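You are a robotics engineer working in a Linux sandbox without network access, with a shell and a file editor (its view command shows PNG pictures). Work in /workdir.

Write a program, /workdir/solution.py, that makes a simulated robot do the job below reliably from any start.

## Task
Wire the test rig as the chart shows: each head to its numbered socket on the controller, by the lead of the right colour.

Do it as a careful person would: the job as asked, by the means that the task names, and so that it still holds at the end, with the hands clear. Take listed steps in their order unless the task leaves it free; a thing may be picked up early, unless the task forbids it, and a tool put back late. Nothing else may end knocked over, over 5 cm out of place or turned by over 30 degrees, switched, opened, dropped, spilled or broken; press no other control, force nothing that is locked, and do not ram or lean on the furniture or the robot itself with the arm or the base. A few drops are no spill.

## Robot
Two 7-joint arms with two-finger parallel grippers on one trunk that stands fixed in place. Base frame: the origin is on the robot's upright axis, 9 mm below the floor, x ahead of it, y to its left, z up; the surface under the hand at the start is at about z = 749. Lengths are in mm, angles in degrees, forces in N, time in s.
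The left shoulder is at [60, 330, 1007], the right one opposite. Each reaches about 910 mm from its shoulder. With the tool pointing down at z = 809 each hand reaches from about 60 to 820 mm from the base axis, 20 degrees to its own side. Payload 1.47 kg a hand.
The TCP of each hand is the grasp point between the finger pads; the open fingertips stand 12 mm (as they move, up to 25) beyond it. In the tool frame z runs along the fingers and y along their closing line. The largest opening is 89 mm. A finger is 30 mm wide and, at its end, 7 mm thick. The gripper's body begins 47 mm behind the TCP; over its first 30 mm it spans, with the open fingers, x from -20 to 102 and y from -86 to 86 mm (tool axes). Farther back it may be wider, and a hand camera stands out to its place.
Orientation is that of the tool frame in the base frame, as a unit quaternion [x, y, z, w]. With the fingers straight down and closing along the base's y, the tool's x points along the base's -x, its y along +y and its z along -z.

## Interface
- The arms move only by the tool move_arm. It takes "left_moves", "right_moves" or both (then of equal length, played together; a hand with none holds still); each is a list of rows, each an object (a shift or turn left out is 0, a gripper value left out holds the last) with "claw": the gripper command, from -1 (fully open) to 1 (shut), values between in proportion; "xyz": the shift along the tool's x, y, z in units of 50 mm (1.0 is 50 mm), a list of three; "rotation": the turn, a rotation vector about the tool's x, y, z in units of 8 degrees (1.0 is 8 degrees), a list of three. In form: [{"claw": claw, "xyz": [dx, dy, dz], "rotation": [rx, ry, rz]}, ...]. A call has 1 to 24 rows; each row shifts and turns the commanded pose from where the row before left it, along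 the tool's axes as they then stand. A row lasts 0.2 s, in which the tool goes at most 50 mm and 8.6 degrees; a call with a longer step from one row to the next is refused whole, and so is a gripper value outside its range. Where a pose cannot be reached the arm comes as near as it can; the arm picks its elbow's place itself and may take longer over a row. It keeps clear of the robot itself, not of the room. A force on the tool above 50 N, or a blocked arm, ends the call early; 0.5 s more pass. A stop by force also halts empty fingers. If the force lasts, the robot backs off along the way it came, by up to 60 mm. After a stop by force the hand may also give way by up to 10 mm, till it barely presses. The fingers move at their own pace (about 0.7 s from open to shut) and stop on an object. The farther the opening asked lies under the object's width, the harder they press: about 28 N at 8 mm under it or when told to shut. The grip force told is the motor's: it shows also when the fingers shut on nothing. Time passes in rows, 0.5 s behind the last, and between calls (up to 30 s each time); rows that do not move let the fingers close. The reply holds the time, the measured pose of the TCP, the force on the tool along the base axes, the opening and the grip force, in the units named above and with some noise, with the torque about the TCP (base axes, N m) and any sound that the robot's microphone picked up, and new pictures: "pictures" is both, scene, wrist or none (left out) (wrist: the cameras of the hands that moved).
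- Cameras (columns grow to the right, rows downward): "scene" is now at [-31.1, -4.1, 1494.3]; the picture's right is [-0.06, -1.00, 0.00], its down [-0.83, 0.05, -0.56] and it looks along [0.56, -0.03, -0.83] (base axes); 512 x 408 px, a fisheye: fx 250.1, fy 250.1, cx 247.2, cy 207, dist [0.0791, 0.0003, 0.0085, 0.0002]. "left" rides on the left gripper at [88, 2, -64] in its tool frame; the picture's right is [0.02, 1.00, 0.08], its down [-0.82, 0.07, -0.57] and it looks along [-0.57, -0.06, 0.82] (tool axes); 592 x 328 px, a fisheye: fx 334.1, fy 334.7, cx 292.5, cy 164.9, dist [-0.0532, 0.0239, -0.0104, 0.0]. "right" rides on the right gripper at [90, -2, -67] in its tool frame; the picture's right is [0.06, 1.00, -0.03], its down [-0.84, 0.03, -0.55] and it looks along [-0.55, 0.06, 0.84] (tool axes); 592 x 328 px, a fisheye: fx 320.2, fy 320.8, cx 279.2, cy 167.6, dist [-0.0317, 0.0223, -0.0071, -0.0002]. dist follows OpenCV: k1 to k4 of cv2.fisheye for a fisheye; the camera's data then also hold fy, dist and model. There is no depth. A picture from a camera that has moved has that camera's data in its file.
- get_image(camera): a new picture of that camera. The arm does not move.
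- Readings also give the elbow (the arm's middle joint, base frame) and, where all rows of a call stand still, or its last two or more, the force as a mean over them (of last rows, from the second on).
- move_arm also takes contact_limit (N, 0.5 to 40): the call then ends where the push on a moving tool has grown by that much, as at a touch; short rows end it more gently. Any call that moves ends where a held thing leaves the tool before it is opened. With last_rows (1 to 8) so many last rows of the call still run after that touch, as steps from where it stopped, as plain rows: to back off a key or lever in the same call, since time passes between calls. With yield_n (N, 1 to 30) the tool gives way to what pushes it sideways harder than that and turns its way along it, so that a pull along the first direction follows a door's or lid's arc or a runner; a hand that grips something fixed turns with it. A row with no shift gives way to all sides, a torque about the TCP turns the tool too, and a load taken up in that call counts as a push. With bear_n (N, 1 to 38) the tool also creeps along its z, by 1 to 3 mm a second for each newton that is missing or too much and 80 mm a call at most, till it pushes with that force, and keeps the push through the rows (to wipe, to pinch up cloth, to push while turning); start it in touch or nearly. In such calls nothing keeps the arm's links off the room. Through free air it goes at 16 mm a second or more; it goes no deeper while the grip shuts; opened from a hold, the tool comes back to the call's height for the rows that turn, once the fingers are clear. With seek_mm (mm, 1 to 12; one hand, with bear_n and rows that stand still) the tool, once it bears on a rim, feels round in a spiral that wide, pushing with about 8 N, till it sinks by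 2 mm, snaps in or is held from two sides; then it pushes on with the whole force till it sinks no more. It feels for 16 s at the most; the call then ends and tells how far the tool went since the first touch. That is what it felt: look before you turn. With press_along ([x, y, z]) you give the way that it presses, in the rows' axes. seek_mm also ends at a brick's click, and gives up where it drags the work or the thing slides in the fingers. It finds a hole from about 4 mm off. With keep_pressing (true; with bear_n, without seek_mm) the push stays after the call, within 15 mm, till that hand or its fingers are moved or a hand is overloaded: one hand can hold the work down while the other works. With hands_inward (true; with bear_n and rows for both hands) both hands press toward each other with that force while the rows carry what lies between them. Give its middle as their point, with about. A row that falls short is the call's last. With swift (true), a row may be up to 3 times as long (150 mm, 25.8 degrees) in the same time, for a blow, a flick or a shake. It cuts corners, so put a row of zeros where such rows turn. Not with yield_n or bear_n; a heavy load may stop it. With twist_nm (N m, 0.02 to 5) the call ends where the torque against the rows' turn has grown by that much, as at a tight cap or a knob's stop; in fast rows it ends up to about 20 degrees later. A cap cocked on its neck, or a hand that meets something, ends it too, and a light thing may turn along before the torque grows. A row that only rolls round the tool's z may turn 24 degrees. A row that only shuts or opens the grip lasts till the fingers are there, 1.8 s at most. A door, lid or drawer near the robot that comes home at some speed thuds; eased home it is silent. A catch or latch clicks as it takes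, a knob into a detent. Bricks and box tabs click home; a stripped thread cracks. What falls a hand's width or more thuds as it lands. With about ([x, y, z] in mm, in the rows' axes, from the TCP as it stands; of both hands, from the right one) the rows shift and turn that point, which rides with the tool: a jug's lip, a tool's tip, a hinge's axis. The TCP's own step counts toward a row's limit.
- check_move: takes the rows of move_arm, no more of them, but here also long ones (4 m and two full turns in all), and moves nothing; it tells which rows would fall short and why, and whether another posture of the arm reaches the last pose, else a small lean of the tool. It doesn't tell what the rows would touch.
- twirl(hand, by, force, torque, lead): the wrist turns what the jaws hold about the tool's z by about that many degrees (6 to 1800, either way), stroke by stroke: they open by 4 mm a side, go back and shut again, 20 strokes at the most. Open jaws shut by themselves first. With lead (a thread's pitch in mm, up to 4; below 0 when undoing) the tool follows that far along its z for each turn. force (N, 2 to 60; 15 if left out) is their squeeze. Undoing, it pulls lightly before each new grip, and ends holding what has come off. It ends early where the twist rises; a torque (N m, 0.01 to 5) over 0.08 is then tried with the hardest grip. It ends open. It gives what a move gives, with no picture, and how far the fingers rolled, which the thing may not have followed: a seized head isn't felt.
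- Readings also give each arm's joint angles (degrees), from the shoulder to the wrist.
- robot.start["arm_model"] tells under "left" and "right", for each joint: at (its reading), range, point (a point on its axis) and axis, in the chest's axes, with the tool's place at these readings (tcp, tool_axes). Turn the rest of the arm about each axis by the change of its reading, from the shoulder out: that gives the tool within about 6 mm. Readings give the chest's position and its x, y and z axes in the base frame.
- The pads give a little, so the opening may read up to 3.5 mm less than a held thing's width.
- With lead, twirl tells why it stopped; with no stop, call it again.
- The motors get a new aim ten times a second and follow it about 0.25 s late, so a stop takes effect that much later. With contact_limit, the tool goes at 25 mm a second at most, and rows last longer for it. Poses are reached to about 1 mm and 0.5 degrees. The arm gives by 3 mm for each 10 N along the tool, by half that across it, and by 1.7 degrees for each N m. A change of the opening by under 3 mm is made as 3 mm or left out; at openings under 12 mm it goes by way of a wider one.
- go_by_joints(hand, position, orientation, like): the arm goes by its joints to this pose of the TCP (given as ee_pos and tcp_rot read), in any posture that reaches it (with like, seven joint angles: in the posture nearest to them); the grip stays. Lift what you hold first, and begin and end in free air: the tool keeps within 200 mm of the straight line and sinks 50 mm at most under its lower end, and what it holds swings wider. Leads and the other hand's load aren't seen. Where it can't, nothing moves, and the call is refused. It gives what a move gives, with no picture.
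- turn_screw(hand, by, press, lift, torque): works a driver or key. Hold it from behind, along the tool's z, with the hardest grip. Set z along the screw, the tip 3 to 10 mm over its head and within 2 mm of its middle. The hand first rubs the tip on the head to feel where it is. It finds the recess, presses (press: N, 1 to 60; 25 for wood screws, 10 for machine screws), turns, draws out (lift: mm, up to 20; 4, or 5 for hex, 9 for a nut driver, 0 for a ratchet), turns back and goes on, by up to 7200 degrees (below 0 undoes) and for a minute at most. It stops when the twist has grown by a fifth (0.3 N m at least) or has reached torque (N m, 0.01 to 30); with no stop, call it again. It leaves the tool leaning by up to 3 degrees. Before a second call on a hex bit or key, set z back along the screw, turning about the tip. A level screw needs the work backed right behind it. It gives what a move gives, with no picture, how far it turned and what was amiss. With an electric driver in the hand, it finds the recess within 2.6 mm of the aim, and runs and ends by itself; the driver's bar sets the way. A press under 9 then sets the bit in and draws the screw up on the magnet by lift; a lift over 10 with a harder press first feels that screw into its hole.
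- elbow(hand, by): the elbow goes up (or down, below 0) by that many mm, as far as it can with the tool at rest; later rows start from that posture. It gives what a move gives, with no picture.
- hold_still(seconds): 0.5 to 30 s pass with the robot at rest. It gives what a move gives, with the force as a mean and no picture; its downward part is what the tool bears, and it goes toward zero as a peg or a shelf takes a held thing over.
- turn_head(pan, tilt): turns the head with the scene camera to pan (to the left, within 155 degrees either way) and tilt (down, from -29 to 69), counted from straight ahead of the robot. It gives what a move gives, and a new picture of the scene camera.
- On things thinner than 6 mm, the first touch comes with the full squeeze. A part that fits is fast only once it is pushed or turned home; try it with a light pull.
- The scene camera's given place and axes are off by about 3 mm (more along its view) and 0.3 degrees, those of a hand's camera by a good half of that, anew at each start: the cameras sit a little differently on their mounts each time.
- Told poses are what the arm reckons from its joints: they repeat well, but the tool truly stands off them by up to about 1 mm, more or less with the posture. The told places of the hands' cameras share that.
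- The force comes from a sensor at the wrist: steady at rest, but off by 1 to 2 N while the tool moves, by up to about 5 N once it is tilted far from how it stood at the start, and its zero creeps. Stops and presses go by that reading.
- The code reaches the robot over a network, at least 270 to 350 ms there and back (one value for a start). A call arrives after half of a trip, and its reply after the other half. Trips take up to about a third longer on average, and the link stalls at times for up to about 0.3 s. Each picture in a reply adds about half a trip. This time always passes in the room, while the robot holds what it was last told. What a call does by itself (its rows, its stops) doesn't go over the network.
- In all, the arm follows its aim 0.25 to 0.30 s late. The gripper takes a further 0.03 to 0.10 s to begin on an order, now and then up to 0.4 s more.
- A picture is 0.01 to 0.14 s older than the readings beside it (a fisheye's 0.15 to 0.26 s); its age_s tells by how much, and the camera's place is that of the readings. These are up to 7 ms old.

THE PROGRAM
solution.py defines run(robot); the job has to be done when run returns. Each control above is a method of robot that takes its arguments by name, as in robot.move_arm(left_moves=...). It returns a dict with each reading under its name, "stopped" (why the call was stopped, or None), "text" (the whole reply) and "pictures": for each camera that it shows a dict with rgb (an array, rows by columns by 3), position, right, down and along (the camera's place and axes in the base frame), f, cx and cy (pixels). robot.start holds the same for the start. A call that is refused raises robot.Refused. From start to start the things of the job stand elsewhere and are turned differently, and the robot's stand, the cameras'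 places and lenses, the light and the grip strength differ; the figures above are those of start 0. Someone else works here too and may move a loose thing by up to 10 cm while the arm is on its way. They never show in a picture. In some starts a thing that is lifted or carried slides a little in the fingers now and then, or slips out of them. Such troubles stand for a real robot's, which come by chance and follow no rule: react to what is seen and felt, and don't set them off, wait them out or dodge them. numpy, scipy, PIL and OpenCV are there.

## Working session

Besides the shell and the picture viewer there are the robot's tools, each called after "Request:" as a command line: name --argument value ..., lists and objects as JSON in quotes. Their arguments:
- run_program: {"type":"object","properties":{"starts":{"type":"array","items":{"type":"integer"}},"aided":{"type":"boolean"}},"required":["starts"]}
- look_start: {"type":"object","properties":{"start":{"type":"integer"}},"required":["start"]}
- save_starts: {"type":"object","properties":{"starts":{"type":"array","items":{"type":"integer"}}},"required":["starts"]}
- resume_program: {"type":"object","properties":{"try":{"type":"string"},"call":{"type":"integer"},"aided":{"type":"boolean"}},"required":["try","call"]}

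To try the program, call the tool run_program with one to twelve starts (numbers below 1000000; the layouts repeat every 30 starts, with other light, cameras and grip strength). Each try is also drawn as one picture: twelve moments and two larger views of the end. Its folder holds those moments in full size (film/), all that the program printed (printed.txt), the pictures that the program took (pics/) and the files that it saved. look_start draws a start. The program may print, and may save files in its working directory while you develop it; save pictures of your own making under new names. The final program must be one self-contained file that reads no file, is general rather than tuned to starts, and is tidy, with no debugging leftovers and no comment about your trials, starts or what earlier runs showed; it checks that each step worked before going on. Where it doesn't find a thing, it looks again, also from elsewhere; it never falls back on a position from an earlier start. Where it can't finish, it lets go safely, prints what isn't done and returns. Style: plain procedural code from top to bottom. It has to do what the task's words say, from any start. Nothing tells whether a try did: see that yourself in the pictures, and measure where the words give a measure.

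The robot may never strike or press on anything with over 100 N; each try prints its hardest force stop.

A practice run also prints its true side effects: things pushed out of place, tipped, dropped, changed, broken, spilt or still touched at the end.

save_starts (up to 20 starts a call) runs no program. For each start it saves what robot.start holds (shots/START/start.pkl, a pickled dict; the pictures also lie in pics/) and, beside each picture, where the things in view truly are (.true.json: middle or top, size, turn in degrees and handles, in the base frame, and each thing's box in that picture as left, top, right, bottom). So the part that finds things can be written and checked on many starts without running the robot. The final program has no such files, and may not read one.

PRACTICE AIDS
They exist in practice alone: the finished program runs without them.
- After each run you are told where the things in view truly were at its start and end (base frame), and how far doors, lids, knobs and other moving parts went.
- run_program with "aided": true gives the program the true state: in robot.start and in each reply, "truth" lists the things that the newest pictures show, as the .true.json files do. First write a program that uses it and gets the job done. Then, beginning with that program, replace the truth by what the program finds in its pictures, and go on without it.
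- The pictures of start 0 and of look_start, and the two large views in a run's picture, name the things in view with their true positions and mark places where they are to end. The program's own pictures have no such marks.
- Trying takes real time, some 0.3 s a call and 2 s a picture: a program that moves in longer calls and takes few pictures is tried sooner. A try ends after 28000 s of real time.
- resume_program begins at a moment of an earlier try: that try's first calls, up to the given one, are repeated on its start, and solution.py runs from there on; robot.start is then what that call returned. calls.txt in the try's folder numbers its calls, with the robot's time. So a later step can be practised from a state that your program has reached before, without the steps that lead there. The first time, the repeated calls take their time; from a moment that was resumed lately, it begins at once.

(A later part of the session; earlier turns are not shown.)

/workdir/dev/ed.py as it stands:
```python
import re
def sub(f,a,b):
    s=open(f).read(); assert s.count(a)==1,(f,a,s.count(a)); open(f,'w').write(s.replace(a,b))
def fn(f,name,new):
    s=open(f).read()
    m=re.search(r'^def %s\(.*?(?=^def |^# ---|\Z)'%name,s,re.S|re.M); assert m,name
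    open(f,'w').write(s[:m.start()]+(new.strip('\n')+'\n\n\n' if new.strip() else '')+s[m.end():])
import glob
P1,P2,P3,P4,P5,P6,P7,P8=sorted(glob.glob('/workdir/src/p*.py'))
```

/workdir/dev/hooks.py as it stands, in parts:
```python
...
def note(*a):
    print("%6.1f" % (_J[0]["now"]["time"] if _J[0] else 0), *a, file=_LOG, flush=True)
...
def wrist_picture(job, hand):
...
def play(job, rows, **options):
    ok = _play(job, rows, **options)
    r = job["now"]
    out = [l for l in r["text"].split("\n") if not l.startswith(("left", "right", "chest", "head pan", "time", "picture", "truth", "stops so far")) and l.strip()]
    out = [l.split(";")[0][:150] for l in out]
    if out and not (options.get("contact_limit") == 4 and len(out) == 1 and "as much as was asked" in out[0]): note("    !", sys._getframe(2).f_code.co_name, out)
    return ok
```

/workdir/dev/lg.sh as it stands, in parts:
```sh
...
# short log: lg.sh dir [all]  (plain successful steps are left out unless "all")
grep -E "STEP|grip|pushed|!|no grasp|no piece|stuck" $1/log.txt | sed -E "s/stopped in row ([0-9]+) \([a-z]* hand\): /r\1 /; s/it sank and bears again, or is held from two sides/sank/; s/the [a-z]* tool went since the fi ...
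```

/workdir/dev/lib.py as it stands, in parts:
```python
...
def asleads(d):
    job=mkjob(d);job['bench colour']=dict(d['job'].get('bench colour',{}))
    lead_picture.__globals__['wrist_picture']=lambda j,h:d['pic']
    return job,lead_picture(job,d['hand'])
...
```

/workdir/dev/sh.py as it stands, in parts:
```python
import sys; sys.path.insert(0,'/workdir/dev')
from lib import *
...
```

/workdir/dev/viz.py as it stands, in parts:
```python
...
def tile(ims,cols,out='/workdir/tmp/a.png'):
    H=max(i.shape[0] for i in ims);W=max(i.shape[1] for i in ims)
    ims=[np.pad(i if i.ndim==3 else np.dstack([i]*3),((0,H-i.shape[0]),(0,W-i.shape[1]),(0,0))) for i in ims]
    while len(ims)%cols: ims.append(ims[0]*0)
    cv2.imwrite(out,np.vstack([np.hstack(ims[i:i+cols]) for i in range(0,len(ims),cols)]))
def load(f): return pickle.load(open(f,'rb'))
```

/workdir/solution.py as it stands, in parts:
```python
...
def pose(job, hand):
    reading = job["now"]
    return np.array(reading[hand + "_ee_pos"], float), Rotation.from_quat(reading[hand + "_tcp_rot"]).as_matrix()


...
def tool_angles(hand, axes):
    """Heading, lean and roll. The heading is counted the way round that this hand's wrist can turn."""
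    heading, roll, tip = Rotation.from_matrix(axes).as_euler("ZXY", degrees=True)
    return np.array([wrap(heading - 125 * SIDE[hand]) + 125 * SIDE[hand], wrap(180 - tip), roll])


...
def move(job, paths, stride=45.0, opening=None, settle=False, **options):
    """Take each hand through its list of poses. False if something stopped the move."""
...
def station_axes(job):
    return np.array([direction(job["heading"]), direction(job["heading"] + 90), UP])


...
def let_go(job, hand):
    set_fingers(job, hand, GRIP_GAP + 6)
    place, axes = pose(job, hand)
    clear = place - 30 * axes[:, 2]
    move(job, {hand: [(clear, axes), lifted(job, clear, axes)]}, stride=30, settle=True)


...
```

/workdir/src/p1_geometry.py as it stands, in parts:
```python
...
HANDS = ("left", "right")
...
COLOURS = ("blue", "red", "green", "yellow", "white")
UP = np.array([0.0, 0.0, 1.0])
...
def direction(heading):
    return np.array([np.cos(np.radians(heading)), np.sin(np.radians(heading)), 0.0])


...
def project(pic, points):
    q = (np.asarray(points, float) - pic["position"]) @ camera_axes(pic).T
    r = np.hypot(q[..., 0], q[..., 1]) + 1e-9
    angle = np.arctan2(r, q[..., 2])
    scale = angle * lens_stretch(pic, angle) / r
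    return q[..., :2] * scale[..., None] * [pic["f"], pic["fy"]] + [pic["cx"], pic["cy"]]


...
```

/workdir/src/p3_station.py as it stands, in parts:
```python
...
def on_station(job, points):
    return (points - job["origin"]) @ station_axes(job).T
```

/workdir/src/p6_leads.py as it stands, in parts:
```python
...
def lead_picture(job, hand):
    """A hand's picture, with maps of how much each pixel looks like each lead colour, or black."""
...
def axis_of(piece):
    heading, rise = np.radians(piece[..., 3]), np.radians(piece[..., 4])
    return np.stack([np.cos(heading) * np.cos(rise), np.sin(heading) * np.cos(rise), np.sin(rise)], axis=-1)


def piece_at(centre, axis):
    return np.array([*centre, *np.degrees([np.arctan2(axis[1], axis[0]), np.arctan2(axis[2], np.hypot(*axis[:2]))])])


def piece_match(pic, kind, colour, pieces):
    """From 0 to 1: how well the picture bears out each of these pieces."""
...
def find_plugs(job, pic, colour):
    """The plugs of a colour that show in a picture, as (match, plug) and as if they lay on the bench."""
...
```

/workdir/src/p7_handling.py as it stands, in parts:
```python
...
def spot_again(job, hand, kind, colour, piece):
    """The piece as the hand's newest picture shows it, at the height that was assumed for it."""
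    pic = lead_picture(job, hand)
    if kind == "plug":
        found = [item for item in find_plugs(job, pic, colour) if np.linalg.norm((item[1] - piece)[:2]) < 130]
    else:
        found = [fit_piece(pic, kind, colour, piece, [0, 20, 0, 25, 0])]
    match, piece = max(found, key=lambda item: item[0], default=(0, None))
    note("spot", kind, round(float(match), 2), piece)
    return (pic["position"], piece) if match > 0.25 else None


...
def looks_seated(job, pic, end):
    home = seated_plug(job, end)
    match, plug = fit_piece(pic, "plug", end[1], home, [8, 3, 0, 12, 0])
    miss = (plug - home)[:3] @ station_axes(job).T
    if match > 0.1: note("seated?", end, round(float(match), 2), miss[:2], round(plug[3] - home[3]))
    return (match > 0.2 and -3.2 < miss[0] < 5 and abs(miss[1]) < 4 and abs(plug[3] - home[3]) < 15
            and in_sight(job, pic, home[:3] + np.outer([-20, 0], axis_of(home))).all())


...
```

View /workdir/tmp/a.png

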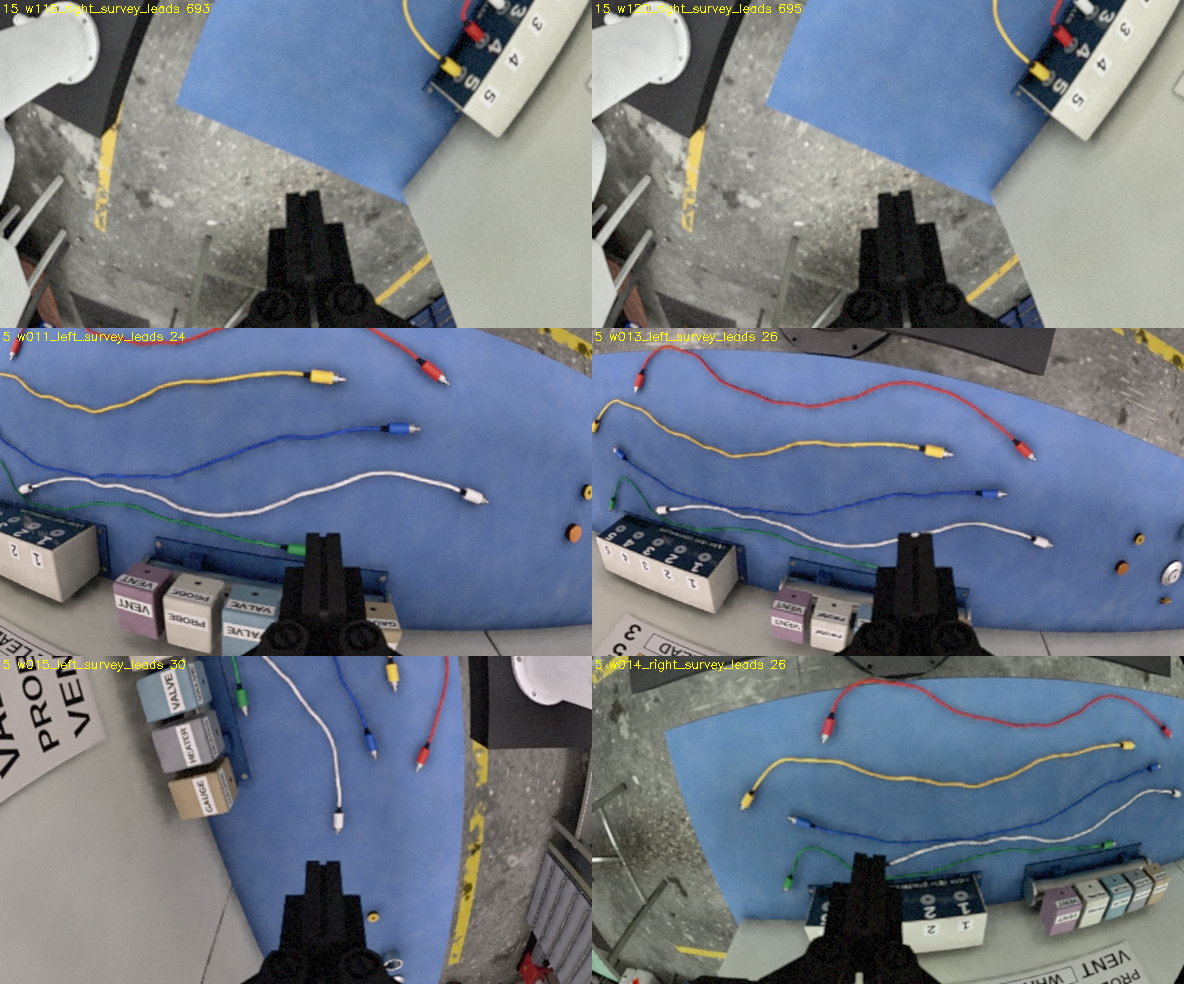

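```bash
cd /workdir && grep -E "STEP.*left.*plug|front|pushed|stuck|home|plug_in " runs/016_start16/log.txt | grep -A5 "STEP" | sed -E "s/[()',]//g; s/ +/ /g; s/pic [0-9]+ plug_in [a-z]+ plug//" | cut -c1-130 | grep -v '^--' | awk '/STEP/{printf "\n%s %s %s",$1,$3,$4;next}{$1="";printf " |%s",$0}' | cut -c1-400; echo; for s in 0 6 5 18 20 2 16 15; do echo -n "$s: "; grep pushed runs/016_start$s/log.txt | awk '{printf "%s%s ",$3,($5=="True"?"":"x")}'; echo -n " holeNone "; grep -c "hole None" runs/016_start$s/log.txt; done
```

```text
321.9 left white | [697.0 175.0 839.0] tilt 91 in tool [-6.4 0.4 18.9] | front roll 0 err [ 0.3 -0.1 0.3] hole None [-23.6 58.6 62.8 75.1 -52.2 74.8 -143.4] | ! push_home [heard: snap] | pushed 25 snap True [5.7 2.4 1.1 4.5] lean -0.5 | home [ 1.3 -0.1 0.5]
393.8 left yellow | [700.0 236.0 840.0] tilt 92 in tool [-7.4 0.5 17.7] | front roll 0 err [-0.6 0.5 0.7] hole None [-166.5 -38.1 173.4 82.1 4.5 58.6 -176.5] | ! push_home [heard: snap] | pushed 20 snap True [3.8 3.2 4.3] lean -0.4 | home [0.1 0.1 0.3]
463.3 left green | [702.0 295.0 841.0] tilt 83 in tool [-6. 0.1 17.2] | front roll 10 err [ 0.8 -0.4 0.2] hole None [-163.6 -38.7 166.6 82.1 -1.9 59.3 -175.7] | pushed 38 snap False [5.7 3.0 0.7 0.8 0.2 0.2 0.6] lean -2.4 | stuck [-1. 0.7 2.4] | pushed 14 snap False [0.2 0.5] lean -1.2
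651.9 left blue | [709.0 417.0 839.0] tilt 91 in tool [-9. 0.1 18.9] | front roll 30 err [-0.4 0.3 -0.3] hole None [-156.7 -42.9 151.0 84.7 -13.3 54.9 -174.1] | ! push_home [heard: snap] | pushed 20 snap True [4.2 4.4 3.3] lean -0.4 | home [-0. 1.6 0. ]
715.6 left red | [706.0 356.0 839.0] tilt 91 in tool [-7.8 0.8 18.2] | front roll 0 err [-0.1 -0.4 0.3] hole None [-38.9 53.0 56.4 79.1 -44.8 70.2 -161.8] | ! push_home [heard: snap] | pushed 14 snap True [4.9 6.5] lean 0.9 | home [-1. 1.7 0.7]
893.6 left green | [703.0 296.0 842.0] tilt 85 in tool [-6.8 0.5 16.6] | front roll 10 err [0.8 0.4 0.4] hole None [-164.8 -38.4 168.3 82.4 -3.3 58.9 -175.1] | pushed 38 snap False [5.6 2.9 1.4 0.5 0.2 0.1 0.6] lean -2.2 | stuck [-1.1 0.6 0.9] | pushed 14 snap False [0.4 0.8] lean -0.5
1162.6 left green | [697.0 297.0 843.0] tilt 76 in tool [-0.9 0.5 15.6] | front roll 0 err [0. 0.9 0.4] hole None [-35.4 53.6 59.0 80.4 -47.4 70.4 -154.9] | pushed 38 snap False [10.0 2.0 2.0 0.4 0.5 1.3 1.5] lean -3.0 | stuck [5.5 1.4 4. ] | pushed 14 snap False [0.1 0.3] lean -0.9
1293.8 left green | [697.0 296.0 843.0] tilt 74 in tool [-0.8 0.3 14.1] | front roll 0 err [-0.2 0.1 -0. ] hole None [-35.3 53.8 59.0 80.4 -47.5 70.4 -154.8] | pushed 14 snap False [9.7 0.7] lean -0.4 | stuck [-1.5 0.5 -0. ] | pushed 14 snap False [0.2 0.5] lean -0.4
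1408.1 left green | [696.0 296.0 842.0] tilt 76 in tool [ 0.9 0.5 14.3] | front roll 0 err [ 0.2 -0.2 -0.8] hole None [-35.7 55.0 60.5 80.0 -49.1 71.3 -154.2] | pushed 38 snap False [11.6 2.5 0.6 0.2 1.1 0.9 0.9] lean -1.4 | stuck [5.3 1.1 3.7] | pushed 14 snap False [0.1 0.4] lean -0.3
1641.1 left green | [701.0 296.0 840.0] tilt 84 in tool [-6.1 0.1 16.6] | front roll 0 err [-0.2 0.4 -0.7] hole None [-37.8 58.2 65.6 79.8 -53.9 74.4 -152.2] | ! push_home [heard: snap] | pushed 38 snap True [6.9 3.1 1.2 0.2 0.3 1.5 7.0] lean 1.3 | home [7.6 1.3 1. ]

0: 14 25 20 20 25 20 14 14 14x 14x 14 14 14  holeNone 0
6: 25 20 20 25 14 14 14 20 25 14  holeNone 0
5: 20 20 14 20 14 20 14 20  holeNone 0
18: 14 20 14 20 25 25 20 20 14 38x 14x 14  holeNone 1
20: 25 14 14 25 25 20 25 25 20 25  holeNone 0
2: 14 14 14 14 20 20 20 25 14 14  holeNone 0
16: 20 25 25 20 38x 14x 20 20 14 20 38x 14x 20 38x 14x 14x 14x 38x 14x 38  holeNone 10
15: 14 20 14 20 20 25 20 20 25 25 25  holeNone 0
```

```bash
cd /workdir && grep -E "pic.*green plug|grip left green.*opening 13|crossed" runs/016_start16/log.txt | grep -B3 -A1 "grip left green" | sed -E "s/[()',]//g; s/ +/ /g" | cut -c1-125; cat runs/016_*/log.txt | grep -E "pic [0-9]+ plug_in" | sed -E 's/.*tilt ([0-9]+) in tool \[ *([-0-9.]+) +([-0-9.]+) +([-0-9.]+) *\]/\1,\2,\4/' | tr '\n' ' '; python3 - <<'E'
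import re,glob,numpy as np
for f in sorted(glob.glob('/workdir/runs/016_*/log.txt')):
    H=[list(map(float,m.split())) for m in re.findall(r'hole \[([^]]*)\]',open(f).read())]
    if H: print(f[18:26],np.round(np.mean(H,0),1),np.round(np.abs(H).max(0),1))
E
```

```text
 472.1 pic 81 spot_again green plug [506.0 441.0 754.0] tilt 82 in tool [ -4.9 -96.4 173.7]
 475.3 pic 82 spot_again green plug [506.0 441.0 754.0] tilt 82 in tool [-4.7 0.6 87.5]
 475.3 crossed [505.7 440.7 754.1 113.2 -3.3] over lying 1.5
 484.2 grip left green touched True short -2.1 opening 13.6 held [-6.6 0.1 18. ] angles [113. -0. -0.2]
 504.9 pic 83 plug_in green plug [702.0 295.0 841.0] tilt 83 in tool [-6. 0.1 17.2]
--
 900.1 pic 138 spot_again green plug [573.0 459.0 754.0] tilt 81 in tool [ -7.1 -97.1 172.7]
 903.3 pic 139 spot_again green plug [573.0 459.0 754.0] tilt 81 in tool [-5.7 0.2 87.7]
 903.3 crossed [572.1 458.4 754.4 75.4 -7.3] over lying 1.8
 912.5 grip left green touched True short -2.0 opening 13.6 held [-6.4 -0.2 18.1] angles [75.2 -0.1 0.2]
 932.0 pic 140 plug_in green plug [703.0 296.0 842.0] tilt 85 in tool [-6.8 0.5 16.6]
--
1169.0 pic 172 spot_again green plug [562.0 442.0 755.0] tilt 74 in tool [ -4.7 -95.2 172.2]
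1172.3 pic 173 spot_again green plug [562.0 442.0 755.0] tilt 74 in tool [-6.5 1.2 86.8]
1172.3 crossed [562.8 445.1 754.5 69.4 -11.6] over lying 1.8
1181.1 grip left green touched True short -2.0 opening 13.6 held [-5.8 -0.2 18.3] angles [68.2 -0.1 0.1]
1200.0 pic 174 plug_in green plug [697.0 297.0 843.0] tilt 76 in tool [-0.9 0.5 15.6]
1300.5 pic 181 spot_again green plug [524.0 447.0 756.0] tilt 72 in tool [ -2.7 -94.5 171.5]
1303.8 pic 182 spot_again green plug [524.0 447.0 756.0] tilt 72 in tool [-5.9 1.1 85.4]
1303.8 crossed [523.8 450.6 754.2 90. -17.1] over lying 1.6
1312.8 grip left green touched True short -1.9 opening 13.6 held [-5.4 0. 17.3] angles [88.4 0. 0. ]
1333.0 pic 183 plug_in green plug [697.0 296.0 843.0] tilt 74 in tool [-0.8 0.3 14.1]
1414.6 pic 190 spot_again green plug [569.0 445.0 756.0] tilt 71 in tool [ -4.3 -96. 172. ]
1417.8 pic 191 spot_again green plug [569.0 445.0 756.0] tilt 71 in tool [-5.6 0.8 85.5]
1417.8 crossed [568.6 449.8 754. 86.7 -14. ] over lying 1.4
1427.0 grip left green touched True short -1.9 opening 13.2 held [-5.1 0.2 17.2] angles [85.5 -0.1 0.1]
1446.0 pic 192 plug_in green plug [696.0 296.0 842.0] tilt 76 in tool [ 0.9 0.5 14.3]
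--
1648.9 pic 215 spot_again green plug [568.0 400.0 754.0] tilt 82 in tool [ -4.5 -95.7 172.7]
1652.1 pic 216 spot_again green plug [568.0 400.0 754.0] tilt 82 in tool [-6.4 0.5 87.9]
1652.1 crossed [568. 399.9 753.9 163.3 -4.8] over lying 1.3
1661.0 grip left green touched True short -1.7 opening 13.6 held [-6.6 0.9 17.4] angles [163.3 -0.4 0.1]
1679.2 pic 217 plug_in green plug [701.0 296.0 840.0] tilt 84 in tool [-6.1 0.1 16.6]
92,-7.,18.6 92,-7.2,19.5 91,-3.4,18.5 96,-6.4,17.4 93,-5.8,18.1 94,-4.1,20. 92,-4.6,19.7 91,-5.4,19.3 89,-10.,19. 92,-6.8,18.4 91,-6.6,17.3 92,-8.1,21.7 91,-4.7,19.1 91,-4.8,20.9 91,-4.9,18.1 92,-5.2,18. 92,-5.5,18.1 91,-4.9,19.9 92,-4.5,18.6 92,-6.4,20.1 91,-4.,19.1 87,-4.6,17.8 92,-5.8,19.1 91,-5.3,19.5 91,-6.1,20.4 91,-6.4,18.9 92,-7.4,17.7 83,-6.,17.2 91,-5.1,19.5 91,-9.,18.9 91,-7.8,18.2 94,-5.5,23.4 85,-6.8,16.6 92,-5.4,23.8 76,-0.9,15.6 74,-0.8,14.1 76,0.9,14.3 84,-6.1,16.6 91,-6.1,19.4 91,-5.2,18.9 91,-4.9,18.4 87,-2.7,18.5 91,-4.7,18.8 92,-5.8,19.1 91,-5.3,18.5 92,-6.5,23.5 91,-6.5,19.5 69,0.8,14. 91,-5.3,22. 91,-4.3,18.8 91,-5.,19.1 92,-5.5,18.9 91,-4.5,18.3 92,-5.8,19.1 92,-5.4,19.3 91,-5.3,19.6 92,-5.,18.8 92,-5.9,18.3 92,-5.7,18.4 91,-7.,18.9 91,-7.3,19.8 92,-8.3,19.7 97,-5.5,21.2 91,-5.9,20.5 92,-7.4,21.8 94,-7.,18.5 92,-6.8,19.5 92,-6.6,19.1 90,-7.9,19. 92,-5.8,18.9 91,-7.,19.8 91,-5.8,22.1 91,-5.1,18.9 91,-5.2,19.4 92,-4.7,20.1 92,-5.3,20.2 92,-6.1,19.6 92,-6.6,20.9 91,-5.3,19.5 91,-5.3,19.4 92,-6.9,18.3 91,-6.4,19.4 91,-5.6,19.6 94,-6.6,18.3 92,-6.1,18.7 92,-6.3,19.2 92,-6.2,18.8 start0/l [ 0.   0.2 -0.2] [0.  1.2 0.5]
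start15/ [-0.  -0.   0.1] [0.1 1.2 1. ]
start16/ [-0.  -0.9 -0.2] [0.1 1.2 0.8]
start18/ [ 0.   0.1 -0.3] [0.1 1.  0.8]
start2/l [ 0.  -0.1  0.2] [0.  1.  0.5]
start20/ [ 0.   0.1 -0.1] [0.1 2.  0.5]
start5/l [ 0.  -0.4 -0.1] [0.1 1.7 0.8]
start6/l [ 0.   0.2 -0. ] [0.1 1.  0.5]
```

```bash
cd /workdir && for s in 18 0; do grep -E "plugs|STEP" runs/016_start$s/log.txt | sed -E "s/ plugs \{.*('lb': \[[^]]*\]).*/ \1/; s/ plugs .*/ -/; s/[(),']//g; s/ \[.*crowd.*//; s/^ *[0-9.]+ STEP//; s/ +/ /g" | paste - - | tr '\t\n' ' ;'; echo; done; grep -E "survey_leads" runs/016_start18/log.txt | awk '$1>625 && $1<760 || $1>845 && $1<856 {printf "%s:%s ",$1,$3}'; grep -E "!|pushed|stuck|STEP" runs/016_start18/log.txt | awk '$1>900' | sed -E "s/[(),']//g; s/ +/ /g; s/the force on the tool//" | cut -c1-130
```

```text
 23.1 lb: [-45 206 117]  left blue cable; 74.2 lb: [-70 169 49]  right white cable; 129.5 lb: [-71 170 48]  right white cable; 193.1 lb: [-71 171 47]  right green cable; 244.8 lb: [-73 173 44]  right green plug; 308.9 lb: [-73 173 44]  right blue plug; 375.0 lb: [-74 174 41]  right yellow plug; 438.4 lb: [-76 176 41]  right white plug; 504.5 lb: [-76 175 41]  right red plug; 571.1 lb: [-75 175 40]  left yellow plug; 637.3 lb: [-74 177 48]  left blue cable; 678.7 lb: [-71 170 61]  left blue cable; 711.6 lb: [-71 170 60]  left blue cable; 756.7 lb: [-72 171 60]  left blue cable; 799.5 lb: [-71 158 53]  left green plug; 855.3 lb: [-72 159 47]  left blue cable; 910.9 lb: [-29 -129 168]  left white plug; 970.8 lb: [-28 -121 162]  left blue cable;1008.7 lb: [-155 259 147]  left red cable;1061.0 lb: [-162 224 88]  left blue plug;1117.8 -  left red plug;1235.0 -  left red plug;
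 32.0 lb: [-11 186 82]  left green cable; 88.3 lb: [-11 188 78]  right green cable; 138.5 lb: [-8 190 75]  left blue cable; 189.4 lb: [-54 131 3]  right yellow cable; 240.5 lb: [-55 132 13]  right white plug; 305.1 lb: [-54 133 14]  left blue plug; 363.5 lb: [-221 215 80]  right yellow plug; 423.8 lb: [-220 215 79]  left yellow plug; 483.3 lb: [-221 215 80]  right blue plug; 550.3 lb: [-220 205 76]  right red plug; 617.0 lb: [-219 203 110]  left red plug; 677.8 lb: [-207 191 131]  left green plug; 737.9 lb: [-207 191 129]  left white plug; 799.3 lb: [-206 190 128]  left blue cable; 851.4 lb: [-27 -127 174]  left blue cable; 904.5 lb: [-21 -100 139]  right green plug; 924.4 lb: [-149 202 35]  left blue plug;1032.8 lb: [-180 339 75]  left blue plug;1088.7 -  right green cable;1148.5 -  right green plug;1223.4 -  right blue plug;
631.1:104 633.7:106 637.3:108 672.7:112 675.1:114 678.7:116 705.6:120 708.0:122 711.6:124 750.5:128 753.1:130 756.7:132 849.3:146 851.7:148 855.3:150  910.9 STEP left white plug [-167. 230. 7.] [105. 0.] 0 crowd 0.72
 957.3 ! push_home [heard: snap]
 957.3 pushed 20 snap True [3.6 2.9 5.3] lean -1.6
 970.8 STEP left blue cable [ -63. -124. 61.] [-28. -1.] 64 crowd 0.0
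 979.5 ! look_closely [heard: thud]
 991.8 ! move_into_the_open [stopped in row 1 left hand:  changed by as much as was asked]
 993.3 ! lay_down [stopped in row 1 left hand:  changed by as much as was asked]
1008.7 STEP left red cable [-143. 159. 3.] [88. -0.] 74 crowd 0.0
1061.0 STEP left blue plug [-162. 224. 7.] [89. 0.] 0 crowd 0.08
1103.8 ! push_home [heard: snap stopped in row 8 left hand:  passed its limit at 52 N the readings are from after the stop]
1103.8 pushed 14 snap True [6.0 5.6] lean -0.3
1117.8 STEP left red plug [-211. 213. 7.] [156. 0.] 0 crowd 0.07
1176.9 pushed 38 snap False [11.4 2.3 0.5 0.3 0.2 0.3 0.4] lean -3.2
1176.9 stuck [ 3. -0.5 4.2]
1193.6 ! do_step [the left tool went since the first touch: [2.8 -0.2 5.5] stopped in row 4 left hand: it sank and bears again or 
1199.2 pushed 14 snap False [0.4 0.4] lean -0.8
1199.2 stuck [ 2.4 -0.6 4.5]
1235.0 STEP left red plug [-136. 210. 7.] [-2. 0.] 0 crowd 0.65
1276.7 ! push_home [heard: snap ]
1276.7 pushed 14 snap True [5.8 5.5] lean -0.1
```

```bash
cd /workdir && cat > dev/tfalse.py <<'E'
import sys,time; sys.path.insert(0,'/workdir/dev')
from lib import *
# compare find_plugs with truth on survey pictures
rows=[];ims=[]
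for pat in sys.argv[2:]:
  for f in sorted(glob.glob(f'/workdir/runs/{pat}/w*_survey_leads.pkl'))[::int(sys.argv[1])]:
    d=load(f);job,pic=asleads(d);T=[t for t in pic['truth'] or [] if 'plug' in t['name']]
    for c in COLOURS:
        if all((h,c) in job['seated'] for h in HANDS): continue
        for m,p in find_plugs(job,pic,c):
            e=min([np.linalg.norm(p[:2]-t['centre'][:2]) for t in T if t['name'].startswith(c) and t['centre'][2]<p[2]+30],default=999)
            rows.append((m,e))
            if e>25:
                u=project(pic,p[:3]).astype(int);im=np.pad(pic['rgb'][...,::-1],((40,40),(40,40),(0,0)))[u[1]:u[1]+80,u[0]:u[0]+80]
                im=cv2.resize((255*(im/255.)**.65).astype(np.uint8),None,fx=2,fy=2,interpolation=cv2.INTER_CUBIC)
                v=((project(pic,p[:3]+24*axis_of(p))-u+40)*2).astype(int);cv2.circle(im,tuple(v),2,(255,0,255))
                cv2.putText(im,'%s:%s %s%d'%(f.split('/')[3][9:],f.split('/')[4][1:4],c[0],m*100),(2,12),0,.4,(0,255,255));cv2.putText(im,str(on_station(job,p[:3])[:2].astype(int)),(2,155),0,.4,(0,255,255));ims.append((m,im))
R=np.array(rows);print(len(R),'false',len(ims),'true pct',np.percentile(R[R[:,1]<25,0],[1,5,25,50]).round(2).tolist())
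if ims: tile([i for m,i in sorted(ims,key=lambda x:-x[0])[:24]],8)
E
time python3 dev/tfalse.py 1 '016_*'
```

```text
2777 false 117 true pct [0.22, 0.31, 0.51, 0.65]
real	3m25.348s
user	3m5.469s
sys	0m10.412s
```

View /workdir/tmp/a.png

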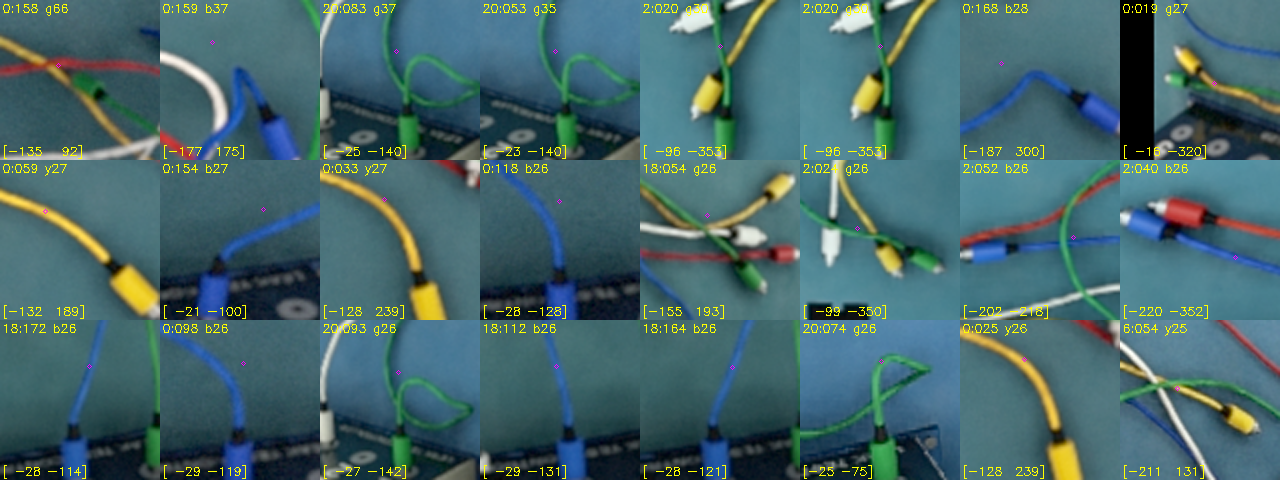

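```bash
cd /workdir && cp -r src src_v2 && python3 - <<'E'
import sys; sys.path.insert(0,'dev')
from ed import *
fn(P6,'fit_piece','''
def fit_piece(pics, kind, colour, piece, reach):
    """The best match within reach (along, across, up, heading, rise) of a first guess, and that piece."""
    offsets = np.random.default_rng(0).uniform(-1, 1, (500, 5)) * reach
    offsets[:, :3] = offsets[:, :3] @ [axis_of(piece), direction(piece[3] + 90), UP]
    offsets[0] = 0
    for shrink in 0.6 ** np.arange(6):
        pieces = piece + offsets * shrink
        matches = np.prod([piece_match(pic, kind, colour, pieces) for pic in pics], axis=0) ** (1 / len(pics))
        piece = pieces[np.argsort(matches)[-1 if shrink > 0.5 else -8:]].mean(axis=0)
    return matches.max(), piece
''')
sub(P6,'fit_piece(pic, "plug"','fit_piece([pic], "plug"')
sub(P7,'fit_piece(pic, kind','fit_piece([pic], kind')
sub(P7,'fit_piece(pic, "plug"','fit_piece([pic], "plug"')
E
cat > dev/tpair.py <<'E'
import sys,time,os; sys.path.insert(0,'/workdir/dev')
from lib import *
G=lead_picture.__globals__;G['note']=lambda *a:None
out=[]
for run in sorted(glob.glob('/workdir/runs/01[06]_*')):
    F=sorted(glob.glob(run+'/w*_spot_again.pkl'));ids={int(os.path.basename(f)[1:4]):f for f in F}
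    for i in ids:
        if i+1 not in ids: continue
        job,a=asleads(load(ids[i]));job,b=asleads(load(ids[i+1]))
        p,R=b['tool'];T=[t for t in b['truth'] or [] if 'plug' in t['name'] and np.linalg.norm(t['centre'][:2]-p[:2])<14]
        if not T: continue
        t=T[0];c=t['name'].split()[0];S=[]
        for pic in (a,b):
            f=[x for x in find_plugs(job,pic,c) if np.linalg.norm(x[1][:2]-p[:2])<40]
            if f:S.append((pic['position'],max(f,key=lambda x:x[0])[1]))
        if len(S)==2:
            for pic in (a,b): pic.pop('truth');pic['maps']={k:v.astype(np.float16) for k,v in pic['maps'].items()}
            out.append((job['origin'][2],a,b,c,S,t,run[-11:]+':%d'%i))
pickle.dump(out,open('/workdir/tmp/pairs.pkl','wb'));print(len(out))
E
python3 dev/tpair.py; cat > dev/tpair2.py <<'E'
import sys,time,os; sys.path.insert(0,'/workdir/dev')
from lib import *
D=load('/workdir/tmp/pairs.pkl');E={k:[] for k in ('flat','cross','joint')};TR=[]
for z0,a,b,c,S,t,name in D:
    first,second=S
    normals = [np.cross(axis_of(piece), piece[:3] - camera) for camera, piece in (first, second)]
    camera, piece = second; ray = piece[:3] - camera
    centre = camera + ray * ((first[0] - camera) @ normals[0]) / (ray @ normals[0]); axis = np.cross(*normals)
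    cr = piece_at(centre, axis * np.sign(axis @ axis_of(piece)))
    a,b=[dict(p,maps={k:v.astype(np.float32) for k,v in p['maps'].items()}) for p in (a,b)]
    m,j=fit_piece([a,b],'plug',c,cr,[3,2,3,6,10])
    TR.append(t['tilt']-90)
    for k,p in (('flat',piece),('cross',cr),('joint',j)):
        d=p[:3]-t['centre'];E[k].append([d@direction(p[3]),d@direction(p[3]+90),d[2],p[4]-(t['tilt']-90)])
print(sorted(TR))
for k,v in E.items(): v=np.array(v);print(k,'mean',v.mean(0),'sd',v.std(0),'max',np.abs(v).max(0))
E
python3 dev/tpair2.py
```

```text
119
[-22, -19, -18, -16, -9, -8, -8, -4, -4, -3, -2, -2, -1, -1, 0, 0, 0, 0, 0, 0, 0, 0, 0, 0, 0, 0, 0, 0, 0, 0, 0, 0, 0, 0, 0, 0, 0, 0, 0, 0, 0, 0, 0, 0, 0, 0, 0, 0, 0, 0, 0, 0, 0, 0, 0, 0, 0, 0, 0, 0, 0, 0, 0, 0, 0, 0, 0, 0, 0, 0, 0, 0, 0, 0, 0, 0, 0, 0, 0, 0, 0, 0, 0, 0, 0, 0, 0, 0, 0, 0, 0, 0, 0, 0, 0, 0, 0, 0, 0, 0, 0, 0, 0, 0, 0, 0, 0, 0, 0, 0, 0, 0, 0, 0, 0, 0, 0, 1, 3]
flat mean [ 0.4 -0.1 -0.5  0.9] sd [1.2 0.6 0.9 3.7] max [ 6.9  1.5  5.3 22. ]
cross mean [-0.3 -0.1  0.7  3.1] sd [1.3 0.6 1.7 4.8] max [ 4.9  1.5  6.9 15.5]
joint mean [-0.4 -0.2  0.1 -3. ] sd [0.8 0.6 1.1 3.8] max [ 2.1  1.6  3.2 12.4]
```

```bash
cd /workdir && cat >> dev/tpair2.py <<'E'
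v=(np.array(E['cross'])+np.array(E['joint']))/2;print('avg',v.mean(0),v.std(0),np.abs(v).max(0));TR=np.array(TR);est=v[:,3]+TR
print([(int(a),int(b)) for a,b in zip(TR,est) if abs(a)>4 or abs(b)>6])
E
python3 dev/tpair2.py | tail -2; grep -E " (50[3-6]|119[89]|120[01])\.[0-9] s" runs/016_start16/calls.txt; grep -E " (67[0-9]|68[0-9]|69[0-3])\.[0-9] s" runs/016_start15/calls.txt
cat > dev/exp9.py <<'E'

def run(robot):
    n = 83 if robot.start["time"] < 600 else 174
    d = pickle.load(open("/workdir/runs/016_start16/w%03d_left_plug_in.pkl" % n, "rb"))
    job = dict(d["job"], robot=robot, now=robot.start); _J[0] = job
    hand = "left"; ahead = direction(job["rows"][hand]["heading"]); S = station_axes(job)
    p0, axes = pose(job, hand); p0 = p0 + 14 * ahead; tip = np.array([-28.5, 0, 18]); t0 = p0 + axes @ tip
    def show(tag=""):
        r = job["now"]; p, R = pose(job, hand)
        note(tag, (p + R @ tip - t0) @ S.T, np.array(r.get(hand + "_mean force", r[hand + "_ft_force"])) @ S.T, tool_angles(hand, R), r[hand + "_opening"])
    move(job, {hand: [(p0 - 3 * ahead, axes)]}, stride=6, settle=True); show()
    for force, lean in ((6, 0), (14, 0), (20, 0), (26, 0), (26, 5), (26, 5), (26, 5), (26, 5)):
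        a = ahead @ pose(job, hand)[1]
        play(job, {hand: [{"xyz": (a / 1000).tolist(), "rotation": [0, -lean / 80, 0]}] * 10}, bear_n=force, yield_n=1.5, press_along=a.tolist(), about=tip.tolist()); show((force, lean))
        if "snap" in job["now"]["text"]: break
    wrist_picture(job, hand)
    let_go(job, hand)
    wrist_picture(job, hand)
E
cat src/p*.py dev/hooks.py dev/exp9.py > solution.py
```

```text
avg [-0.4 -0.2  0.4  0. ] [0.9 0.6 1.3 2.7] [ 2.7  1.4  4.5 10.1]
[(0, -6), (-8, -4), (-9, -6), (-16, -11), (-18, -15), (-19, -14), (-8, -4), (-22, -21), (0, 9), (0, 10)]
185 503.4 s move_arm
186 504.9 s move_arm
187 506.7 s move_arm
481 1198.5 s move_arm
482 1200.0 s move_arm
483 1201.9 s move_arm
268 677.4 s move_arm
269 679.3 s move_arm
270 686.1 s move_arm
271 687.9 s move_arm
272 689.4 s move_arm
273 691.7 s move_arm
274 693.0 s move_arm
```

Request:
resume_program --try "016_start16" --call 482 --aided true

```text
start 16: the program ran to its end; ended at 1227 s after 12 calls; force stops 0; side effects: none; picture: runs/017_start16/film.png
truly, at the start (base frame, mm): blue lead middle [606.0, -14.0, 747.0]; blue plug middle [655.0, 305.0, 751.0], turned 169.0 degrees; blue plug middle [610.0, -335.0, 751.0], turned 11.0 degrees; red lead middle [444.0, 10.0, 744.0]; red plug middle [464.0, 306.0, 751.0], turned -12.0 degrees; red plug middle [473.0, -290.0, 751.0], turned 160.0 degrees; green lead middle [675.0, 169.0, 747.0]; green plug middle [703.0, 486.0, 751.0], turned 169.0 degrees; green plug middle [663.0, -145.0, 751.0], turned 12.0 degrees; yellow lead middle [526.0, 1.0, 748.0]; yellow plug middle [497.0, 279.0, 752.0], turned 178.0 degrees; yellow plug middle [579.0, -276.0, 751.0], turned 175.0 degrees; white lead middle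 [567.0, 163.0, 748.0]; white plug middle [559.0, 475.0, 751.0], turned -170.0 degrees; white plug middle [541.0, -134.0, 751.0], turned 5.0 degrees
truly, at the end (base frame, mm): blue lead middle [617.0, 197.0, 769.0]; blue plug middle [731.0, 418.0, 839.0], turned -93.0 degrees; blue plug middle [711.0, -30.0, 805.0], turned 101.0 degrees; red lead middle [617.0, 117.0, 781.0]; red plug middle [728.0, 356.0, 839.0], turned -88.0 degrees; red plug middle [707.0, -138.0, 805.0], turned -95.0 degrees; green lead middle [589.0, 204.0, 775.0]; green plug middle [724.0, 296.0, 839.0], turned 89.0 degrees; green plug middle [714.0, 24.0, 806.0], turned -93.0 degrees; yellow lead middle [589.0, 37.0, 776.0]; yellow plug middle [723.0, 235.0, 839.0], turned -80.0 degrees; yellow plug middle [704.0, -192.0, 806.0], turned -98.0 degrees; white lead middle [600.0, 91.0, 775.0]; white plug middle [720.0, 174.0, 839.0], turned 81.0 degrees; white plug middle [709.0, -84.0, 805.0], turned -99.0 degrees
```

```bash
cd /workdir; cat runs/017_start16/log.txt | cut -c1-200
```

```text
1201.9  [-2.7 -0.6 -1.3] [0.3 1.  0.1] [-2.5  1.7  0. ] 13.6
1204.8 (6, 0) [ 7.3 -0.2 -0.4] [-2.9  1.4  1. ] [-2.6  0.9  0.4] 13.6
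1207.6 (14, 0) [9.5 0.2 1.4] [-11.9   1.4   2.6] [-2.5  0.6  0.4] 13.6
1210.5 (20, 0) [9.6 0.2 1.3] [-19.1   1.7   1.9] [-2.7  0.1  0.2] 13.6
1213.4 (26, 0) [11.1  0.3  1.5] [-24.6   1.2   0.1] [-3.   1.9  0.1] 13.6
1216.2 (26, 5) [11.3  0.2  2. ] [-28.8   0.9  -1.1] [-2.9  6.8 -0.1] 13.6
1219.1 (26, 5) [12.   0.3  2.8] [-22.8   0.7  -2.6] [-3.1 12.3  0.1] 13.6
1222.0     ! <module> ['heard: snap']
1222.0 (26, 5) [13.1  0.1  3.6] [-28.9   0.8  -0.3] [-2.7 16.6  0. ] 13.6
1222.0   pic 1 run green plug [724.0, 296.0, 839.0] tilt 90 in tool [-0.1  0.6 15.9]
1225.9   pic 2 run green plug [724.0, 296.0, 839.0] tilt 89 in tool [25.2 -0.9 86.6]
```

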